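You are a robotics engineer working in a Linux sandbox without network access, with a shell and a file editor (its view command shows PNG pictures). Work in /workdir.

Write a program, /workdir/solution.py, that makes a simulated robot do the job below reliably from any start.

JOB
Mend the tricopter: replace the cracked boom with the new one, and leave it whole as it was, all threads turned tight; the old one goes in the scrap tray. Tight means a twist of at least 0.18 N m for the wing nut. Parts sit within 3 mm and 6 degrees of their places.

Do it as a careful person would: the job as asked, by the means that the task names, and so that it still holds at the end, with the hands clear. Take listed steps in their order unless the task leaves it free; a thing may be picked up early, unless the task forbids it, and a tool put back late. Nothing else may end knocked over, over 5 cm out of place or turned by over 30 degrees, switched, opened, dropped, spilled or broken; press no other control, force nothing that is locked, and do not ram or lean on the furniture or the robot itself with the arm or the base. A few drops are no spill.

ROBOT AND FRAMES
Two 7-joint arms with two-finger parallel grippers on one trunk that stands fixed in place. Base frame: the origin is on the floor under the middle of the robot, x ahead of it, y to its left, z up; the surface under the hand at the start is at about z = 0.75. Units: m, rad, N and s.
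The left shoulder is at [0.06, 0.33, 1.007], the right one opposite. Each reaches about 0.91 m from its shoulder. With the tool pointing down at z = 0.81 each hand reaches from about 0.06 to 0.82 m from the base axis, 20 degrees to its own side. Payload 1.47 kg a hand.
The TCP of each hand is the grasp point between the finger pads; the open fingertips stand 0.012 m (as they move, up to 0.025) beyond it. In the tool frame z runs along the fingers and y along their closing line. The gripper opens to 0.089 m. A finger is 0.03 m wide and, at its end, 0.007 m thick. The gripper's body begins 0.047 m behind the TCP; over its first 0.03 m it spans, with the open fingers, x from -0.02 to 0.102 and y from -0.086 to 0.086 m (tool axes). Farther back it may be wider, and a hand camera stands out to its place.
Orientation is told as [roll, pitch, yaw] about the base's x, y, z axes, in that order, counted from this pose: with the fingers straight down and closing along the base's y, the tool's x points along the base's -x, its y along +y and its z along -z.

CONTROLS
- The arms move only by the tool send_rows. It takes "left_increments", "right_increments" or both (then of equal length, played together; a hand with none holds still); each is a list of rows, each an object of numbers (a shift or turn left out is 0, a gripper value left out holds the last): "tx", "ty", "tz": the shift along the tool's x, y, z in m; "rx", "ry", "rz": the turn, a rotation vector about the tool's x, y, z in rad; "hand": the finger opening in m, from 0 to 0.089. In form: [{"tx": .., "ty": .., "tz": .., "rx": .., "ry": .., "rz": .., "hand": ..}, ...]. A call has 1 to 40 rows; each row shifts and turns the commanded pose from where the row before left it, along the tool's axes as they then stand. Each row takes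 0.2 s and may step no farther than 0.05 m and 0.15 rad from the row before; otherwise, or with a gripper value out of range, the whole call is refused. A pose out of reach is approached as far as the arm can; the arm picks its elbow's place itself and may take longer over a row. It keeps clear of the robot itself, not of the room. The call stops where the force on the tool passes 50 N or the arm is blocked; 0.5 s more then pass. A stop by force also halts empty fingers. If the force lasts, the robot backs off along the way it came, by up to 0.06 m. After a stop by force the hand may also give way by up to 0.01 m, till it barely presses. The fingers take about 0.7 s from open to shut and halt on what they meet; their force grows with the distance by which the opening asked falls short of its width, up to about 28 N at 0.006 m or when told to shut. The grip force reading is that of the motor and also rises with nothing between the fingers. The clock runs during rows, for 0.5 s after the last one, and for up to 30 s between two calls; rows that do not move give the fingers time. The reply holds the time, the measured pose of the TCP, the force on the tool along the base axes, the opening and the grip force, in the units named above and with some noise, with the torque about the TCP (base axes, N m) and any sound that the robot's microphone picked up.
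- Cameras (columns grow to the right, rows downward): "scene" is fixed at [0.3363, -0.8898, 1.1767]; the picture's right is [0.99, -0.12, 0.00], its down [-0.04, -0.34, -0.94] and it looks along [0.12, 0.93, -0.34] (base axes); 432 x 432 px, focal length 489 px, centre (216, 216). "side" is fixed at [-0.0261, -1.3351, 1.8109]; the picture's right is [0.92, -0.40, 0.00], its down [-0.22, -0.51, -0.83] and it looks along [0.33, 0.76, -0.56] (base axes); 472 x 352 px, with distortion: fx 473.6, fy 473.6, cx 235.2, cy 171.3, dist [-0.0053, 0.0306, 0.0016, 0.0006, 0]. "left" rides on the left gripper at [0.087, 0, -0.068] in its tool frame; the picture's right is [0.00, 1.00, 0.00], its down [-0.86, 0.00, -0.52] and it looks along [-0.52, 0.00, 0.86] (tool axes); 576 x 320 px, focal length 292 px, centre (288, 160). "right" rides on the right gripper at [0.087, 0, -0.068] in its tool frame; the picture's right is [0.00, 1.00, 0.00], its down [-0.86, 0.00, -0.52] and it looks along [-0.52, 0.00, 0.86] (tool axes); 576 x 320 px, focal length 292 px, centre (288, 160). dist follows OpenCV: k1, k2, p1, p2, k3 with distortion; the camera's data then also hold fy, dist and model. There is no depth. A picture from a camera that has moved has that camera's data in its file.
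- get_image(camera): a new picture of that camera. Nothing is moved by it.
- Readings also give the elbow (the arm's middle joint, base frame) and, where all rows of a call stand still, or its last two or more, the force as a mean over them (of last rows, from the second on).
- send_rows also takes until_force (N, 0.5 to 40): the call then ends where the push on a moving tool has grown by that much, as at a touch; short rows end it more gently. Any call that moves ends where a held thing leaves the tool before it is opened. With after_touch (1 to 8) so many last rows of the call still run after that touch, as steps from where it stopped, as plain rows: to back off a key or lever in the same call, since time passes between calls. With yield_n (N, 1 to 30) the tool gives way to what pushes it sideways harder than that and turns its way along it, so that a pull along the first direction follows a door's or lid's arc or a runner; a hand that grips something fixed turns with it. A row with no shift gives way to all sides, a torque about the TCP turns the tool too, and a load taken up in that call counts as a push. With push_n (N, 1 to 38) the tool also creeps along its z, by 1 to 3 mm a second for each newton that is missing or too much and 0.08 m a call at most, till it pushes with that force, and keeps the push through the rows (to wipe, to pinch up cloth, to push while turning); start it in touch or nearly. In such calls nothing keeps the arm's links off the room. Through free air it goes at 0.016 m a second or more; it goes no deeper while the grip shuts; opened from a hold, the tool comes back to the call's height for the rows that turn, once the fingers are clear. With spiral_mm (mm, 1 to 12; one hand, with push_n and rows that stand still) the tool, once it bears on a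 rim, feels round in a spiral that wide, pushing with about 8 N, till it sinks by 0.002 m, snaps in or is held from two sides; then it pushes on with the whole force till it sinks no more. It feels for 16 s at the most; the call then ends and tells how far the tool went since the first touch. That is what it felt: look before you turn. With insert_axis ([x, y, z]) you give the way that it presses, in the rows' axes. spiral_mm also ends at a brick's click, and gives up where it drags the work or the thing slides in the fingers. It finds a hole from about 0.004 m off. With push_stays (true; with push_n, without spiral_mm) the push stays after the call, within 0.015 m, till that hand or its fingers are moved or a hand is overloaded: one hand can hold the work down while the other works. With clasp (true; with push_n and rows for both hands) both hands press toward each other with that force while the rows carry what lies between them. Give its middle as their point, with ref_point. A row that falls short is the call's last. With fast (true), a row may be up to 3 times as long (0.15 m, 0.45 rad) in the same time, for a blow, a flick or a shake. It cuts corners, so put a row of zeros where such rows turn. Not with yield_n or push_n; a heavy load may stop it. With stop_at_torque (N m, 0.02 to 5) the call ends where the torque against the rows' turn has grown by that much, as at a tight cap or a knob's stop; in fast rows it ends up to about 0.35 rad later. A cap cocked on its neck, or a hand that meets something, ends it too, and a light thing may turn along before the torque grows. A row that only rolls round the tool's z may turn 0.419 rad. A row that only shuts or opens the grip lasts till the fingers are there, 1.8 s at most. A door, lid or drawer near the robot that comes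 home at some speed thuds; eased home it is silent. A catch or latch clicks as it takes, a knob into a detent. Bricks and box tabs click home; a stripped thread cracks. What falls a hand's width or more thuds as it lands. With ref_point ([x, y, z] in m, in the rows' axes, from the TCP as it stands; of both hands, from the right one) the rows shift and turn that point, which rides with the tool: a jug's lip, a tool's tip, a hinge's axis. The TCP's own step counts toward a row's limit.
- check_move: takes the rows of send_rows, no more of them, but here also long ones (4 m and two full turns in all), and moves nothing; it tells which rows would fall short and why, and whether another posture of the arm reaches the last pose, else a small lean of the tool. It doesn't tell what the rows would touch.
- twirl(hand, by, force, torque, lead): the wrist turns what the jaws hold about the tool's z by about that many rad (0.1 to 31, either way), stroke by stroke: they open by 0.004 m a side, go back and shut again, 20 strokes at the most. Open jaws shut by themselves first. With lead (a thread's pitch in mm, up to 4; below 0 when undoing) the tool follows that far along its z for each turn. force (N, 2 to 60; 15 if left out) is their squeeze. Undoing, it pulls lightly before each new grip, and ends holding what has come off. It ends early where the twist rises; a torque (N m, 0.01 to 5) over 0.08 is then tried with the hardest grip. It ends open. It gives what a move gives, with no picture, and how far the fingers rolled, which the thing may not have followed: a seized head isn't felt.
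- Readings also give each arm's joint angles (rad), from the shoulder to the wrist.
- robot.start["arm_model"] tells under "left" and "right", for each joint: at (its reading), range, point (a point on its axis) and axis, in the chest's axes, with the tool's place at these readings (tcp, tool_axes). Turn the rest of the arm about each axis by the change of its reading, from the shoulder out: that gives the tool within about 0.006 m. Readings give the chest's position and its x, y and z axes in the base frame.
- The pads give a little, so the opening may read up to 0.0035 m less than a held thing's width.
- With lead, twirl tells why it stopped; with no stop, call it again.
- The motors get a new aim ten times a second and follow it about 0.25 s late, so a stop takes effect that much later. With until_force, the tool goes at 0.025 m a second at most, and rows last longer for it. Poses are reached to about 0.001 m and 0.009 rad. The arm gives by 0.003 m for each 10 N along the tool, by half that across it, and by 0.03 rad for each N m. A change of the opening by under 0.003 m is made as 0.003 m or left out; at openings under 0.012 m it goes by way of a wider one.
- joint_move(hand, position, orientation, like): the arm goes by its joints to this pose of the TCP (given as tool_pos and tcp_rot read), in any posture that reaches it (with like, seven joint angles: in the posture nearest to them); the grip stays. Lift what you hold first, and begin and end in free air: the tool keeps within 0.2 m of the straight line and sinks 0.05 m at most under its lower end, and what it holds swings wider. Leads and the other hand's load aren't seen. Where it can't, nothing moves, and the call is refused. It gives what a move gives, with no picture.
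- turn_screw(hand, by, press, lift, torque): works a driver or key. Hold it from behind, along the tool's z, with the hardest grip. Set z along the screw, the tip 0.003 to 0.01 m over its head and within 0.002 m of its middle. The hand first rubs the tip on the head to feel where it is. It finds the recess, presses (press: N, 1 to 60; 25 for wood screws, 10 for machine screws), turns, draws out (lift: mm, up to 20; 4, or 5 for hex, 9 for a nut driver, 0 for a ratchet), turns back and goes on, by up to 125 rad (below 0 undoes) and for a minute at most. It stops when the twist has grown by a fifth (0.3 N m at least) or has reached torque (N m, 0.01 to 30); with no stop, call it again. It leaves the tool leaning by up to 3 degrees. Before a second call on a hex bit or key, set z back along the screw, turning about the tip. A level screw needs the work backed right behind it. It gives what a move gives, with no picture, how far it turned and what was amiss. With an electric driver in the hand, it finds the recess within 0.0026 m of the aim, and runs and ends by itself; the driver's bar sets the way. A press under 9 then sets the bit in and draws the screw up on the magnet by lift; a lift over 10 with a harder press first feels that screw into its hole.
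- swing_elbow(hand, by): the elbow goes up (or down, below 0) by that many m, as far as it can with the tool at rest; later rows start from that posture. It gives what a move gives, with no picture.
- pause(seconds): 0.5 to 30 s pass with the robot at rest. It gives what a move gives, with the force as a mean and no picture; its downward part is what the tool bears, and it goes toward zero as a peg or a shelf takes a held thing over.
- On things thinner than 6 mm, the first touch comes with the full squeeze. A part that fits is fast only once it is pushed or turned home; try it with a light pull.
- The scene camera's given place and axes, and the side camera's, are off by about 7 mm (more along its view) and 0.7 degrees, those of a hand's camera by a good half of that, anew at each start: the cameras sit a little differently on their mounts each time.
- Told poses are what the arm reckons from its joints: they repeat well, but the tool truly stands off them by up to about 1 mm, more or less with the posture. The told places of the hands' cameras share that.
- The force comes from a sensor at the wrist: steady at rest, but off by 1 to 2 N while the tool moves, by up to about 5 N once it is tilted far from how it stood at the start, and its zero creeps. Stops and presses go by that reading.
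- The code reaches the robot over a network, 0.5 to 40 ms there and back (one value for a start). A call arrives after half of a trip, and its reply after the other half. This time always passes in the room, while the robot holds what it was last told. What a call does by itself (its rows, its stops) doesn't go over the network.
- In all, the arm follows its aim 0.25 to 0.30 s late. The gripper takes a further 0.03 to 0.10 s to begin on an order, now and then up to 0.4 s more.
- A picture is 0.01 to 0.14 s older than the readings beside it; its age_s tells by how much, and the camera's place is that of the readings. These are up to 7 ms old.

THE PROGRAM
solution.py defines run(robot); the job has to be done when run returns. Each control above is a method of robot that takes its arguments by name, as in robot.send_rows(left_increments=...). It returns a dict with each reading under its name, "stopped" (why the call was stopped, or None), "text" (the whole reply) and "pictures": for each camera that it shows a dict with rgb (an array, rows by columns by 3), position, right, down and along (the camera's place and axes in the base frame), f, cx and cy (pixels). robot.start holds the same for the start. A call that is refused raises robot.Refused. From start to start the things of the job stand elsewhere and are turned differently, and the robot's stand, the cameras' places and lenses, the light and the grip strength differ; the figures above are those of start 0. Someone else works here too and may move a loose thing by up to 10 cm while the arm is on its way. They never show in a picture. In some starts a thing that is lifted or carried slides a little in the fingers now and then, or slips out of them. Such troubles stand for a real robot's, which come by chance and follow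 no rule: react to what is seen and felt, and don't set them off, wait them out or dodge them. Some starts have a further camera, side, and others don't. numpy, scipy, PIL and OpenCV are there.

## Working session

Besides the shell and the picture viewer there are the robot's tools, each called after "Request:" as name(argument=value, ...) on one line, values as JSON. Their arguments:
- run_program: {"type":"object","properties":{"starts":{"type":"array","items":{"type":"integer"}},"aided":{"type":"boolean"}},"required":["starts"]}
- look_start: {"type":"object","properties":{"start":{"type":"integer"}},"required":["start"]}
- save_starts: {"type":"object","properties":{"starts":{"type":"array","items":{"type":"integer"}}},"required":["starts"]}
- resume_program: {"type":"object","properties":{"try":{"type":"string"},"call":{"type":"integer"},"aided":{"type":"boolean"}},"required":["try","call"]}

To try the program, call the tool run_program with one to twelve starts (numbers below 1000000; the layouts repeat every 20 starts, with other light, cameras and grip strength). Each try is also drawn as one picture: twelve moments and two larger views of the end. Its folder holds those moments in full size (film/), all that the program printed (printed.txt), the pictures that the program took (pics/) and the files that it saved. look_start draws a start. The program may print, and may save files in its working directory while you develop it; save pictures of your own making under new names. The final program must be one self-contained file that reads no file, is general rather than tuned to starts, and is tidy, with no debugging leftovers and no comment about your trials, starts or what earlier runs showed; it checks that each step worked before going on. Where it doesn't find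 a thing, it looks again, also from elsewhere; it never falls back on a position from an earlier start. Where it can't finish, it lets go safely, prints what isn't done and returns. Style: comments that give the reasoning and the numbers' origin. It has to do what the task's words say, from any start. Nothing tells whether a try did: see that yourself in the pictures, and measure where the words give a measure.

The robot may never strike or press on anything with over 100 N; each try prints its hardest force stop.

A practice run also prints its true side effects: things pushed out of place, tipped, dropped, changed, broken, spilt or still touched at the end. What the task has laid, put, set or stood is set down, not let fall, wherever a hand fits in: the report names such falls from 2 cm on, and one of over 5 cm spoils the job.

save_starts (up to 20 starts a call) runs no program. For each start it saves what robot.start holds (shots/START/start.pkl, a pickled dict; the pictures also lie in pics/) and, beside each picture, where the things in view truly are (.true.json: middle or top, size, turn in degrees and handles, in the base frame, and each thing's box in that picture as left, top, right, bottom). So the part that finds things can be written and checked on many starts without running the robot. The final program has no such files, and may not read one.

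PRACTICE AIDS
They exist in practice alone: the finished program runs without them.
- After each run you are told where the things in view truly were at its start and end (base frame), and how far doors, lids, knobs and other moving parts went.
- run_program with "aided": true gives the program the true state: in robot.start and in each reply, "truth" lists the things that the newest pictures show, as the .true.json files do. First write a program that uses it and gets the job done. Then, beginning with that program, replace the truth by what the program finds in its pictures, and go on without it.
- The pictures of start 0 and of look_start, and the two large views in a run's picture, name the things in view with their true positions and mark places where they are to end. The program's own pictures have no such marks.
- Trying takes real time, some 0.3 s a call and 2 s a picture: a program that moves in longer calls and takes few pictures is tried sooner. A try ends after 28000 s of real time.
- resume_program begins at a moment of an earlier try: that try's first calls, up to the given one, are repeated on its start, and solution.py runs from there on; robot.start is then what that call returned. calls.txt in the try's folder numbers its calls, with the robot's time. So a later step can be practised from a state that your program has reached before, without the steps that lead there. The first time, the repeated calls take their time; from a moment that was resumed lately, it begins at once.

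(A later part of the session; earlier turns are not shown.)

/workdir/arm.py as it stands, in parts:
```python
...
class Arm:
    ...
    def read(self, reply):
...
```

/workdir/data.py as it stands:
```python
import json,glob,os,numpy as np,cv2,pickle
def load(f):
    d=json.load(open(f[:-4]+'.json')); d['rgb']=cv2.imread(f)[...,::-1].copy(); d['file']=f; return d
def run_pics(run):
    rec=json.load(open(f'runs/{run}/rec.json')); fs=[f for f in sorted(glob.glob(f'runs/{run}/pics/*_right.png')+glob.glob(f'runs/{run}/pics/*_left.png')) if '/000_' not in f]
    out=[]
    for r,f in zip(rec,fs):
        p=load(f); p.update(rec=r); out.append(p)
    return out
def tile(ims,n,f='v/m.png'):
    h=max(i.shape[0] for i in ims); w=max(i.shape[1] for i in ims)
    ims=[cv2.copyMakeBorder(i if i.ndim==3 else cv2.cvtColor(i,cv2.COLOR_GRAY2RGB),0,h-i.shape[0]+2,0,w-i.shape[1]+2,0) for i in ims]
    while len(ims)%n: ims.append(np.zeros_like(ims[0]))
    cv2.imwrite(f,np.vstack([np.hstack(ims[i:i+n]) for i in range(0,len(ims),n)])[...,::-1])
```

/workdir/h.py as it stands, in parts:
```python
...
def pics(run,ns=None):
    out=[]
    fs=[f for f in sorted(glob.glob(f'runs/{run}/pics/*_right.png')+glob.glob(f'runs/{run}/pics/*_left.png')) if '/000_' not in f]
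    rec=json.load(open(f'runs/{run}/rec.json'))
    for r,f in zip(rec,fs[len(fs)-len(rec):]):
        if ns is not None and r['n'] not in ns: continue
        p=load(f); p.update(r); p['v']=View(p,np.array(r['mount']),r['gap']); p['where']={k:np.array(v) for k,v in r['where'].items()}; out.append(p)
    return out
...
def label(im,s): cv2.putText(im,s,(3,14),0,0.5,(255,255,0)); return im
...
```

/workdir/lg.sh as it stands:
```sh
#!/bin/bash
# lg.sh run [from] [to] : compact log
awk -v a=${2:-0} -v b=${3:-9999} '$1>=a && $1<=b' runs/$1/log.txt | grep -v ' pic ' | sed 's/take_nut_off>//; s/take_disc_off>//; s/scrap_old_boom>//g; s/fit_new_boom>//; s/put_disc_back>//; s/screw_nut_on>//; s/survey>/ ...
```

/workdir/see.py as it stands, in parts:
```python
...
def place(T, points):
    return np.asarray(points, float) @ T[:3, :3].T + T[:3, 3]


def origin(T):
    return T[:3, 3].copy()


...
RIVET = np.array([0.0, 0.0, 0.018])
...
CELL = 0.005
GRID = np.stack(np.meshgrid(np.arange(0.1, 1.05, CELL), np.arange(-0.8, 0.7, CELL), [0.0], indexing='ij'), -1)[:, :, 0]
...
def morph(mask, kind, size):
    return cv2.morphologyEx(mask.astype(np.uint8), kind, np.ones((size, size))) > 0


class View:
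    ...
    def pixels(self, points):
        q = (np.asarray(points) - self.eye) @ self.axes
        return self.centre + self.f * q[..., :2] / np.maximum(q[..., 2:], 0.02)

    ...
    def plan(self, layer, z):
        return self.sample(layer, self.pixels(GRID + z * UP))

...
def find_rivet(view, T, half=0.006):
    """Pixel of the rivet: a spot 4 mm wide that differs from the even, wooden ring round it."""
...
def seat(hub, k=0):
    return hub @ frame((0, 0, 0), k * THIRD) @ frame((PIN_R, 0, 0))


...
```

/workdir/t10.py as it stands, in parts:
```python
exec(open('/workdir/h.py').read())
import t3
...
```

```bash
cd /workdir && ./lg.sh 018_start2 | grep -E "PRINT|rivet|inside|STOP|heard" | head -40; n=$(grep -m1 "inside new boom" runs/018_start2/log.txt | awk '{print $1}'); ./lg.sh 018_start2 $((n-12)) $((n+32))
```

```text
 3 4 l withdraw 11 p [0.3584,0.2039,1.0587] y 0.352 q7 -2.178 F [0.1,-0.1,0.3] T 0.0 g 0.0888 STOP stopped in row 5 (left hand): the arm wa
 3 4 PRINT Trying again: the hand was stopped: stopped in row 5 (left hand): the arm was blocked; the commanded pose is now the measured one
 12 18 r feel_table 26 p [0.4494,-0.2499,0.7744] y -0.735 q7 -2.248 F [0.2,0.0,0.2] T 0.0 g 0.0 STOP stopped in row 18 (right hand): the forc
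 14 21 r feel_table 9 p [0.4495,-0.2497,0.7743] y -0.735 q7 -2.246 F [0.0,0.1,0.1] T 0.0 g 0.0 STOP stopped in row 7 (right hand): the force
 98 164 r park>set_down 24 p [0.3749,0.0996,0.7868] y -2.199 q7 0.143 F [0.4,0.2,0.4] T 0.0 g 0.004 STOP stopped in row 22 (right hand): the forc
110 175 inside clamp disc [ -0.2274 0. -24.9612] 2.6130192196243325
114 185 r park>set_down 24 p [0.45,-0.3549,0.775] y 3.081 q7 -0.024 F [0.3,0.0,0.4] T 0.0 g 0.0561 STOP stopped in row 23 (right hand): the forc
127 198 inside old boom [-50.4097 0. -28.6579] -1.0581813203458523e-16
131 210 r park>set_down 24 p [0.4208,0.1948,0.779] y -2.883 q7 0.81 F [0.2,-0.1,0.7] T 0.01 g 0.012 STOP stopped in row 24 (right hand): the forc
146 230 inside old boom [-51.522 0. -28.9003] 6.071532165918825e-18
152 242 l set_down 23 p [0.6098,0.1748,0.7836] y 1.384 q7 -1.295 F [0.1,-0.4,1.1] T -0.01 g 0.012 STOP stopped in row 22 (left hand): the force
166 261 inside new boom [-51.0112 0. -29.2565] -9.367506770274758e-17
174 276 r fit_new_boom 23 p [0.4538,-0.1258,0.7798] y -2.387 q7 -0.218 F [0.2,0.2,0.2] T 0.0 g 0.012 STOP stopped in row 21 (right hand): the forc
176 278 r rivet_miss>over_hub 5 p [0.4525,-0.1259,0.8449] y -2.387 q7 -0.26 F [0.0,0.1,-0.2] T 0.0 g 0.0359 
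177 279 r rivet_miss>over_hub 1 p [0.4542,-0.1244,0.845] y -2.389 q7 -0.244 F [0.0,0.1,-0.2] T -0.01 g 0.0359 
179 280 r rivet_miss>over_hub 1 p [0.4541,-0.1243,0.8552] y -2.388 q7 -0.25 F [0.2,0.0,0.0] T -0.01 g 0.0359 
180 281 r rivet_miss>over_hub 2 p [0.4945,-0.0875,0.8549] y -2.389 q7 -0.188 F [0.2,0.1,-0.1] T 0.01 g 0.0359 
181 282 r rivet_miss>over_hub 1 p [0.4942,-0.0875,0.8449] y -2.388 q7 -0.183 F [0.4,0.2,0.1] T -0.01 g 0.0359 
182 282 rivet miss [ -4.2541 -5.6843 -28.402 ]
191 294 r fit_new_boom 11 p [0.4583,-0.1199,0.7838] y -2.386 q7 -0.206 F [-0.1,0.1,-0.7] T 0.01 g 0.012 STOP stopped in row 6 (right hand): the force
193 296 r rivet_miss>over_hub 5 p [0.4579,-0.1202,0.845] y -2.386 q7 -0.248 F [0.0,0.2,-0.3] T 0.01 g 0.0359 
194 297 r rivet_miss>over_hub 1 p [0.4552,-0.1248,0.8451] y -2.395 q7 -0.244 F [0.1,0.2,-0.1] T 0.01 g 0.0359 
196 298 r rivet_miss>over_hub>search 2 p [0.4546,-0.1248,0.8755] y -2.395 q7 -0.26 F [0.2,0.2,-0.2] T 0.0 g 0.0359 
197 300 r rivet_miss>over_hub>search 3 p [0.5204,-0.0635,0.9502] y -2.395 q7 -0.18 F [0.0,0.1,-0.4] T 0.0 g 0.0359 
200 302 r rivet_miss>over_hub 4 p [0.4566,-0.122,0.8545] y -2.395 q7 -0.243 F [0.1,0.2,-0.3] T -0.01 g 0.0359 
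202 304 r rivet_miss>over_hub 2 p [0.4568,-0.1214,0.8449] y -2.395 q7 -0.237 F [0.2,0.1,0.0] T -0.01 g 0.0359 
204 305 r rivet_miss>over_hub 1 p [0.4566,-0.1217,0.8551] y -2.395 q7 -0.243 F [0.3,0.2,-0.2] T 0.0 g 0.0359 
205 306 r rivet_miss>over_hub 2 p [0.4973,-0.0839,0.8543] y -2.386 q7 -0.187 F [0.2,0.4,0.0] T -0.01 g 0.0359 
206 306 r rivet_miss>over_hub 2 p [0.4968,-0.0847,0.8447] y -2.386 q7 -0.183 F [0.2,0.2,-0.2] T 0.01 g 0.0359 
207 306 rivet miss [ -1.8267 -2.3107 -20.6605]
214 318 r fit_new_boom 15 p [0.4609,-0.1171,0.7834] y -2.386 q7 -0.199 F [0.1,0.0,0.0] T 0.01 g 0.012 STOP stopped in row 10 (right hand): the forc
216 320 r rivet_miss>over_hub 5 p [0.4602,-0.1177,0.8452] y -2.386 q7 -0.243 F [0.1,0.1,-0.3] T 0.0 g 0.0359 
217 321 r rivet_miss>over_hub 1 p [0.4557,-0.1227,0.8451] y -2.388 q7 -0.246 F [0.2,0.3,-0.3] T 0.0 g 0.0359 
219 322 r rivet_miss>over_hub 1 p [0.4557,-0.1226,0.8555] y -2.386 q7 -0.253 F [0.1,0.1,-0.1] T -0.01 g 0.0359 
220 323 r rivet_miss>over_hub 2 p [0.4963,-0.0849,0.8547] y -2.386 q7 -0.187 F [0.2,0.0,-0.3] T -0.01 g 0.0359 
221 324 r rivet_miss>over_hub 2 p [0.4964,-0.0843,0.8447] y -2.386 q7 -0.182 F [0.2,0.2,-0.2] T -0.01 g 0.0359 
222 324 rivet miss [ 3.0224 2.298 -9.4373]
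231 336 r fit_new_boom 15 p [0.4581,-0.1195,0.7834] y -2.386 q7 -0.201 F [0.5,0.3,-0.3] T -0.01 g 0.012 STOP stopped in row 10 (right hand): the forc
233 339 r rivet_miss>over_hub 5 p [0.4574,-0.1194,0.8457] y -2.388 q7 -0.241 F [0.3,0.0,-0.3] T 0.0 g 0.0359 
234 340 r rivet_miss>over_hub 1 p [0.4567,-0.1216,0.8454] y -2.388 q7 -0.241 F [0.1,0.0,-0.3] T 0.0 g 0.0359 
154 245 l scrap_old_boom 5 p [0.6093,0.1745,0.8752] y 1.384 q7 -1.342 F [0.4,0.3,0.5] T -0.01 g 0.0359 
155 245 spy tray (([0.6113,0.1835,0.75 ]),79.4,(1.0)) err [ 1.3 -3.5] -0.6 tilt 0 z [0.75,0.78]
156 246 l withdraw 1 p [0.6095,0.1743,0.8748] y 1.384 q7 -1.342 F [-0.09,0.45,0.65] T -0.01 g 0.0359 
157 250 l withdraw 12 p [0.3084,0.4823,0.9984] y 2.347 q7 -1.353 F [0.3,0.0,0.3] T 0.0 g 0.0359 
159 254 r fetch 10 p [0.59,-0.2695,0.8538] y 2.353 q7 0.869 F [0.1,0.1,-0.1] T 0.0 g 0.0359 
161 255 spy new boom (([ 0.6256,-0.3059, 0.75 ]),134.1,(1.0)) err [-0.7 -0.6] -0.9 tilt 0 z [0.749,0.798]
162 257 r fetch 2 p [0.5884,-0.2691,0.8178] y 2.344 q7 0.873 F [0.1,-0.1,-0.2] T 0.0 g 0.0359 
163 257 r fetch 1 p [0.5911,-0.2694,0.819] y 2.336 q7 0.88 F [0.2,-0.1,-0.2] T 0.0 g 0.0359 
164 260 r fetch 10 p [0.5908,-0.2693,0.7793] y 2.336 q7 0.871 F [0.1,0.2,0.1] T -0.01 g 0.0359 
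165 260 spy new boom (([ 0.6261,-0.306 , 0.75 ]),134.5,(1.0)) err [-0.2 -0.6] -0.5 tilt 0 z [0.749,0.798]
166 261 r fetch 1 p [0.5908,-0.2693,0.7794] y 2.336 q7 0.871 F [0.3,0.24,0.13] T 0.0 g 0.012 
166 261 inside new boom [-51.0112 0. -29.2565] -9.367506770274758e-17
167 263 r lift 7 p [0.5905,-0.2694,0.8354] y 2.336 q7 0.883 F [0.2,0.2,-0.8] T -0.01 g 0.012 
168 266 r over_hub 12 p [0.4624,-0.1156,0.8352] y -2.386 q7 -0.225 F [0.4,-0.1,-0.6] T 0.0 g 0.012 
170 267 hub [ 0.5057 -0.0765 0.75 ] -136.8 err [-0.7 0.2] 0.2 tilt 0 z [0.75,0.788]
171 268 r fit_new_boom 1 p [0.454,-0.125,0.8349] y -2.39 q7 -0.239 F [0.1,0.2,-0.5] T 0.0 g 0.012 
172 270 r fit_new_boom 6 p [0.4543,-0.1248,0.7997] y -2.388 q7 -0.216 F [0.0,0.1,-0.7] T 0.0 g 0.012 
173 271 r fit_new_boom 1 p [0.4532,-0.126,0.799] y -2.388 q7 -0.218 F [0.2,0.0,-0.7] T 0.02 g 0.012 
174 276 r fit_new_boom 23 p [0.4538,-0.1258,0.7798] y -2.387 q7 -0.218 F [0.2,0.2,0.2] T 0.0 g 0.012 STOP stopped in row 21 (right hand): the forc
175 277 r fit_new_boom 1 p [0.4537,-0.1259,0.7797] y -2.387 q7 -0.216 F [0.12,0.12,0.04] T 0.0 g 0.0359 
176 278 r rivet_miss>over_hub 5 p [0.4525,-0.1259,0.8449] y -2.387 q7 -0.26 F [0.0,0.1,-0.2] T 0.0 g 0.0359 
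177 279 r rivet_miss>over_hub 1 p [0.4542,-0.1244,0.845] y -2.389 q7 -0.244 F [0.0,0.1,-0.2] T -0.01 g 0.0359 
178 279 hub [ 0.5056 -0.0771 0.75 ] -136.8 err [-0.8 -0.4] 0.2 tilt 0 z [0.75,0.788]
179 280 r rivet_miss>over_hub 1 p [0.4541,-0.1243,0.8552] y -2.388 q7 -0.25 F [0.2,0.0,0.0] T -0.01 g 0.0359 
180 281 r rivet_miss>over_hub 2 p [0.4945,-0.0875,0.8549] y -2.389 q7 -0.188 F [0.2,0.1,-0.1] T 0.01 g 0.0359 
181 282 r rivet_miss>over_hub 1 p [0.4942,-0.0875,0.8449] y -2.388 q7 -0.183 F [0.4,0.2,0.1] T -0.01 g 0.0359 
182 282 hub [ 0.5057 -0.0767 0.75 ] -136.8 err [-0.7 0. ] 0.2 tilt 0 z [0.75,0.788]
182 282 rivet miss [ -4.2541 -5.6843 -28.402 ]
183 283 r fit_new_boom 1 p [0.4942,-0.0875,0.855] y -2.388 q7 -0.188 F [0.0,0.0,-0.2] T 0.01 g 0.0359 
184 284 r fit_new_boom 2 p [0.4527,-0.1262,0.8544] y -2.387 q7 -0.265 F [0.0,-0.1,-0.3] T 0.0 g 0.0359 
185 287 r fit_new_boom 8 p [0.4533,-0.1262,0.7792] y -2.388 q7 -0.215 F [0.1,0.0,0.0] T 0.0 g 0.0359 
186 288 r fit_new_boom 1 p [0.4541,-0.1254,0.7805] y -2.388 q7 -0.213 F [0.1,-0.1,-0.1] T 0.0 g 0.0359 
187 289 r fit_new_boom 1 p [0.4541,-0.1253,0.7805] y -2.388 q7 -0.213 F [0.11,0.16,-0.05] T 0.0 g 0.012 
188 290 r fit_new_boom 3 p [0.4541,-0.1255,0.7855] y -2.388 q7 -0.218 F [0.0,0.2,-1.0] T -0.01 g 0.012 
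189 291 r fit_new_boom 1 p [0.4579,-0.1202,0.7857] y -2.387 q7 -0.208 F [-0.2,-1.2,1.1] T -0.01 g 0.012 
190 292 r fit_new_boom 1 p [0.4581,-0.12,0.7855] y -2.387 q7 -0.209 F [-0.1,-0.4,1.9] T 0.01 g 0.012 
191 294 r fit_new_boom 11 p [0.4583,-0.1199,0.7838] y -2.386 q7 -0.206 F [-0.1,0.1,-0.7] T 0.01 g 0.012 STOP stopped in row 6 (right hand): the force
192 295 r fit_new_boom 1 p [0.4584,-0.1198,0.7836] y -2.386 q7 -0.206 F [0.15,0.17,-0.2] T 0.01 g 0.0359 
193 296 r rivet_miss>over_hub 5 p [0.4579,-0.1202,0.845] y -2.386 q7 -0.248 F [0.0,0.2,-0.3] T 0.01 g 0.0359 
194 297 r rivet_miss>over_hub 1 p [0.4552,-0.1248,0.8451] y -2.395 q7 -0.244 F [0.1,0.2,-0.1] T 0.01 g 0.0359 
195 297 spy hub None truth [ 0.5086 -0.0732 0.769 ] tilt 0 z [0.75,0.788]
196 298 r rivet_miss>over_hub>search 2 p [0.4546,-0.1248,0.8755] y -2.395 q7 -0.26 F [0.2,0.2,-0.2] T 0.0 g 0.0359 
197 300 r rivet_miss>over_hub>search 3 p [0.5204,-0.0635,0.9502] y -2.395 q7 -0.18 F [0.0,0.1,-0.4] T 0.0 g 0.0359 
```

View /workdir/runs/018_start2/film.png

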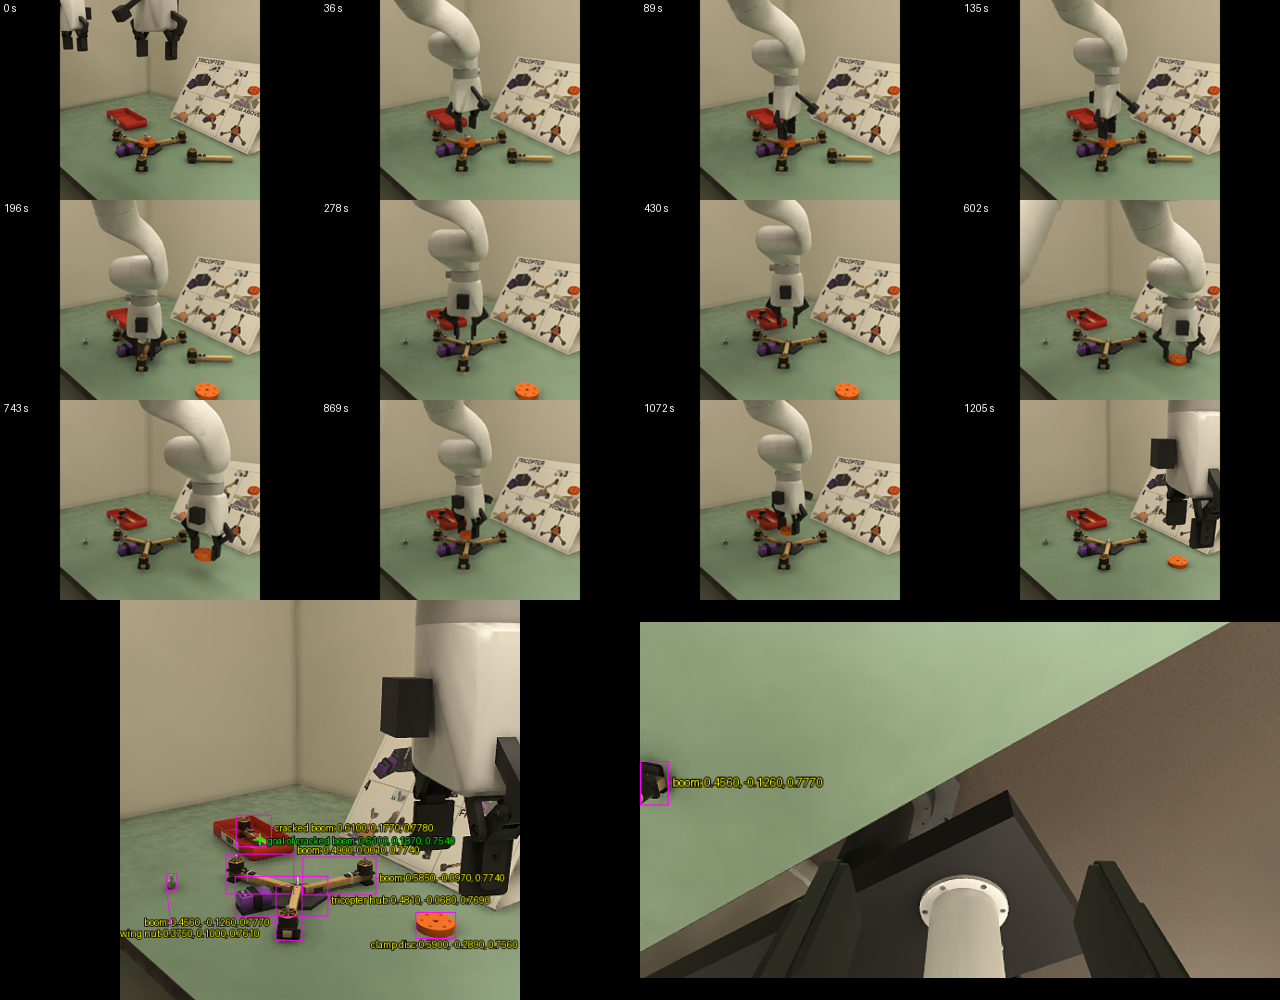

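```bash
cd /workdir && python3 - <<'E'
exec(open('/workdir/h.py').read())
ims=[]
for p in pics('018_start2',(170,178,182)):
    v=p['v']; im=p['rgb'].copy(); T=seat(p['where']['hub']); uv=find_rivet(v,T,0.011)
    cv2.circle(im,tuple(v.pixels(place(T,RIVET)).round().astype(int)),9,(0,255,0),1)
    if uv is not None: cv2.circle(im,tuple(uv.round().astype(int)),6,(255,0,255),1)
    ims.append(label(im,str(p['n'])))
P=pics('018_start0'); bare=np.zeros(GRID.shape[:2],bool)
for p in P: bare|=p['v'].plan(morph(p['v'].table,cv2.MORPH_OPEN,3),0.75)>0.9
im=np.repeat(bare[...,None]*np.uint8(120),3,2)
for k,T in P[-1]['where'].items(): i,j=((origin(T)[:2]-GRID[0,0,:2])/CELL).astype(int); cv2.circle(im,(int(j),int(i)),2,(255,255,0),-1)
ims.append(cv2.resize(im[::-1,::-1],None,fx=1.7,fy=1.7,interpolation=cv2.INTER_NEAREST))
tile(ims,2)
E
./lg.sh 018_start0 | grep -E "spy|PRINT|set_down" | cut -c1-120 | head -24
```

```text
 10 17 spy hub (([ 0.4415,-0.0385, 0.7497]),-139.1,(1.0)) 
 26 32 spy tray (([0.6185,0.1456,0.7497]),94.9,(1.0)) err [-4.5 4.6] 0.9 tilt 0 z [0.75,0.78]
 26 32 spy new boom (([ 0.4678,-0.351 , 0.7497]),39.3,(1.0)) err [3.9 4. ] 1.3 tilt 0 z [0.749,0.798]
 91 154 r park>set_down 24 p [0.6059,-0.1847,0.7871] y -2.878 q7 -0.093 F [0.0,0.0,0.4] T 0.01 g 0.0041 STOP stopped in 
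 92 156 r park>set_down 1 p [0.6059,-0.1847,0.7871] y -2.878 q7 -0.093 F [0.2,-0.01,0.11] T 0.02 g 0.03 
 94 157 spy wing nut (([ 0.6072,-0.1844, 0.7497]),-164.9,(1.0)) err [ 0.2 -0.4] 0.1 tilt 0 z [0.75,0.771]
 99 162 spy clamp disc (([ 0.4394,-0.042 , 0.7677]),-48.2,(1.0)) err [ 0.4 -0. ] -0.2 tilt 0 z [0.768,0.78]
102 166 spy clamp disc (([ 0.4398,-0.0423, 0.7677]),-108.1,(1.0)) err [ 0.8 -0.3] -0.1 tilt 0 z [0.768,0.78]
108 178 r park>set_down 24 p [0.3055,0.1203,0.775] y -2.07 q7 0.073 F [0.3,-0.1,0.6] T 0.0 g 0.056 STOP stopped in row 2
109 178 r park>set_down 1 p [0.3055,0.1203,0.7749] y -2.07 q7 0.073 F [0.12,-0.03,0.15] T 0.0 g 0.0756 
111 180 spy clamp disc (([0.3048,0.1198,0.7497]),-148.6,(1.0)) err [-0.2 -0.2] 0.4 tilt 0 z [0.75,0.762]
115 183 spy old boom (([ 0.4237,-0.0567, 0.7497]),-139.9,(1.0)) err [-0.1 -0.3] 0.1 tilt 0 z [0.75,0.798]
118 187 spy old boom (([ 0.4244,-0.0563, 0.7497]),-139.9,(1.0)) err [0.6 0.1] 0.1 tilt 0 z [0.75,0.798]
121 191 PRINT Trying again: there is no free place on the table
126 202 r recover>park>set_down 25 p [0.6749,-0.0959,0.7796] y -2.44 q7 -0.38 F [-0.1,-0.1,0.7] T 0.0 g 0.012 STOP stopp
127 203 r recover>park>set_down 1 p [0.6749,-0.0959,0.7796] y -2.44 q7 -0.38 F [0.09,-0.2,0.28] T 0.01 g 0.036 
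129 204 spy old boom (([ 0.7134,-0.0637, 0.7497]),-139.8,(1.0)) err [-0.4 -0.3] 0.2 tilt 0 z [0.749,0.798]
133 207 spy old boom (([ 0.7134,-0.0638, 0.7497]),-140.0,(1.0)) err [-0.4 -0.4] 0.0 tilt 0 z [0.749,0.798]
136 210 spy old boom (([ 0.714 ,-0.0632, 0.7497]),-140.0,(1.0)) err [0.2 0.2] 0.0 tilt 0 z [0.749,0.798]
138 214 PRINT Trying again: there is no free place on the table
142 222 r recover>park>set_down 24 p [0.675,-0.0948,0.7786] y -2.446 q7 -0.365 F [-0.7,-0.4,0.9] T 0.0 g 0.012 STOP stop
143 222 r recover>park>set_down 1 p [0.675,-0.0948,0.7786] y -2.446 q7 -0.365 F [0.0,-0.23,0.11] T 0.01 g 0.036 
145 224 spy old boom (([ 0.7134,-0.0622, 0.7497]),-140.2,(1.0)) err [-0.4 -0.8] -0.2 tilt 0 z [0.749,0.798]
149 226 spy old boom (([ 0.7139,-0.0619, 0.7497]),-139.9,(1.0)) err [ 0.1 -0.5] 0.1 tilt 0 z [0.749,0.798]
```

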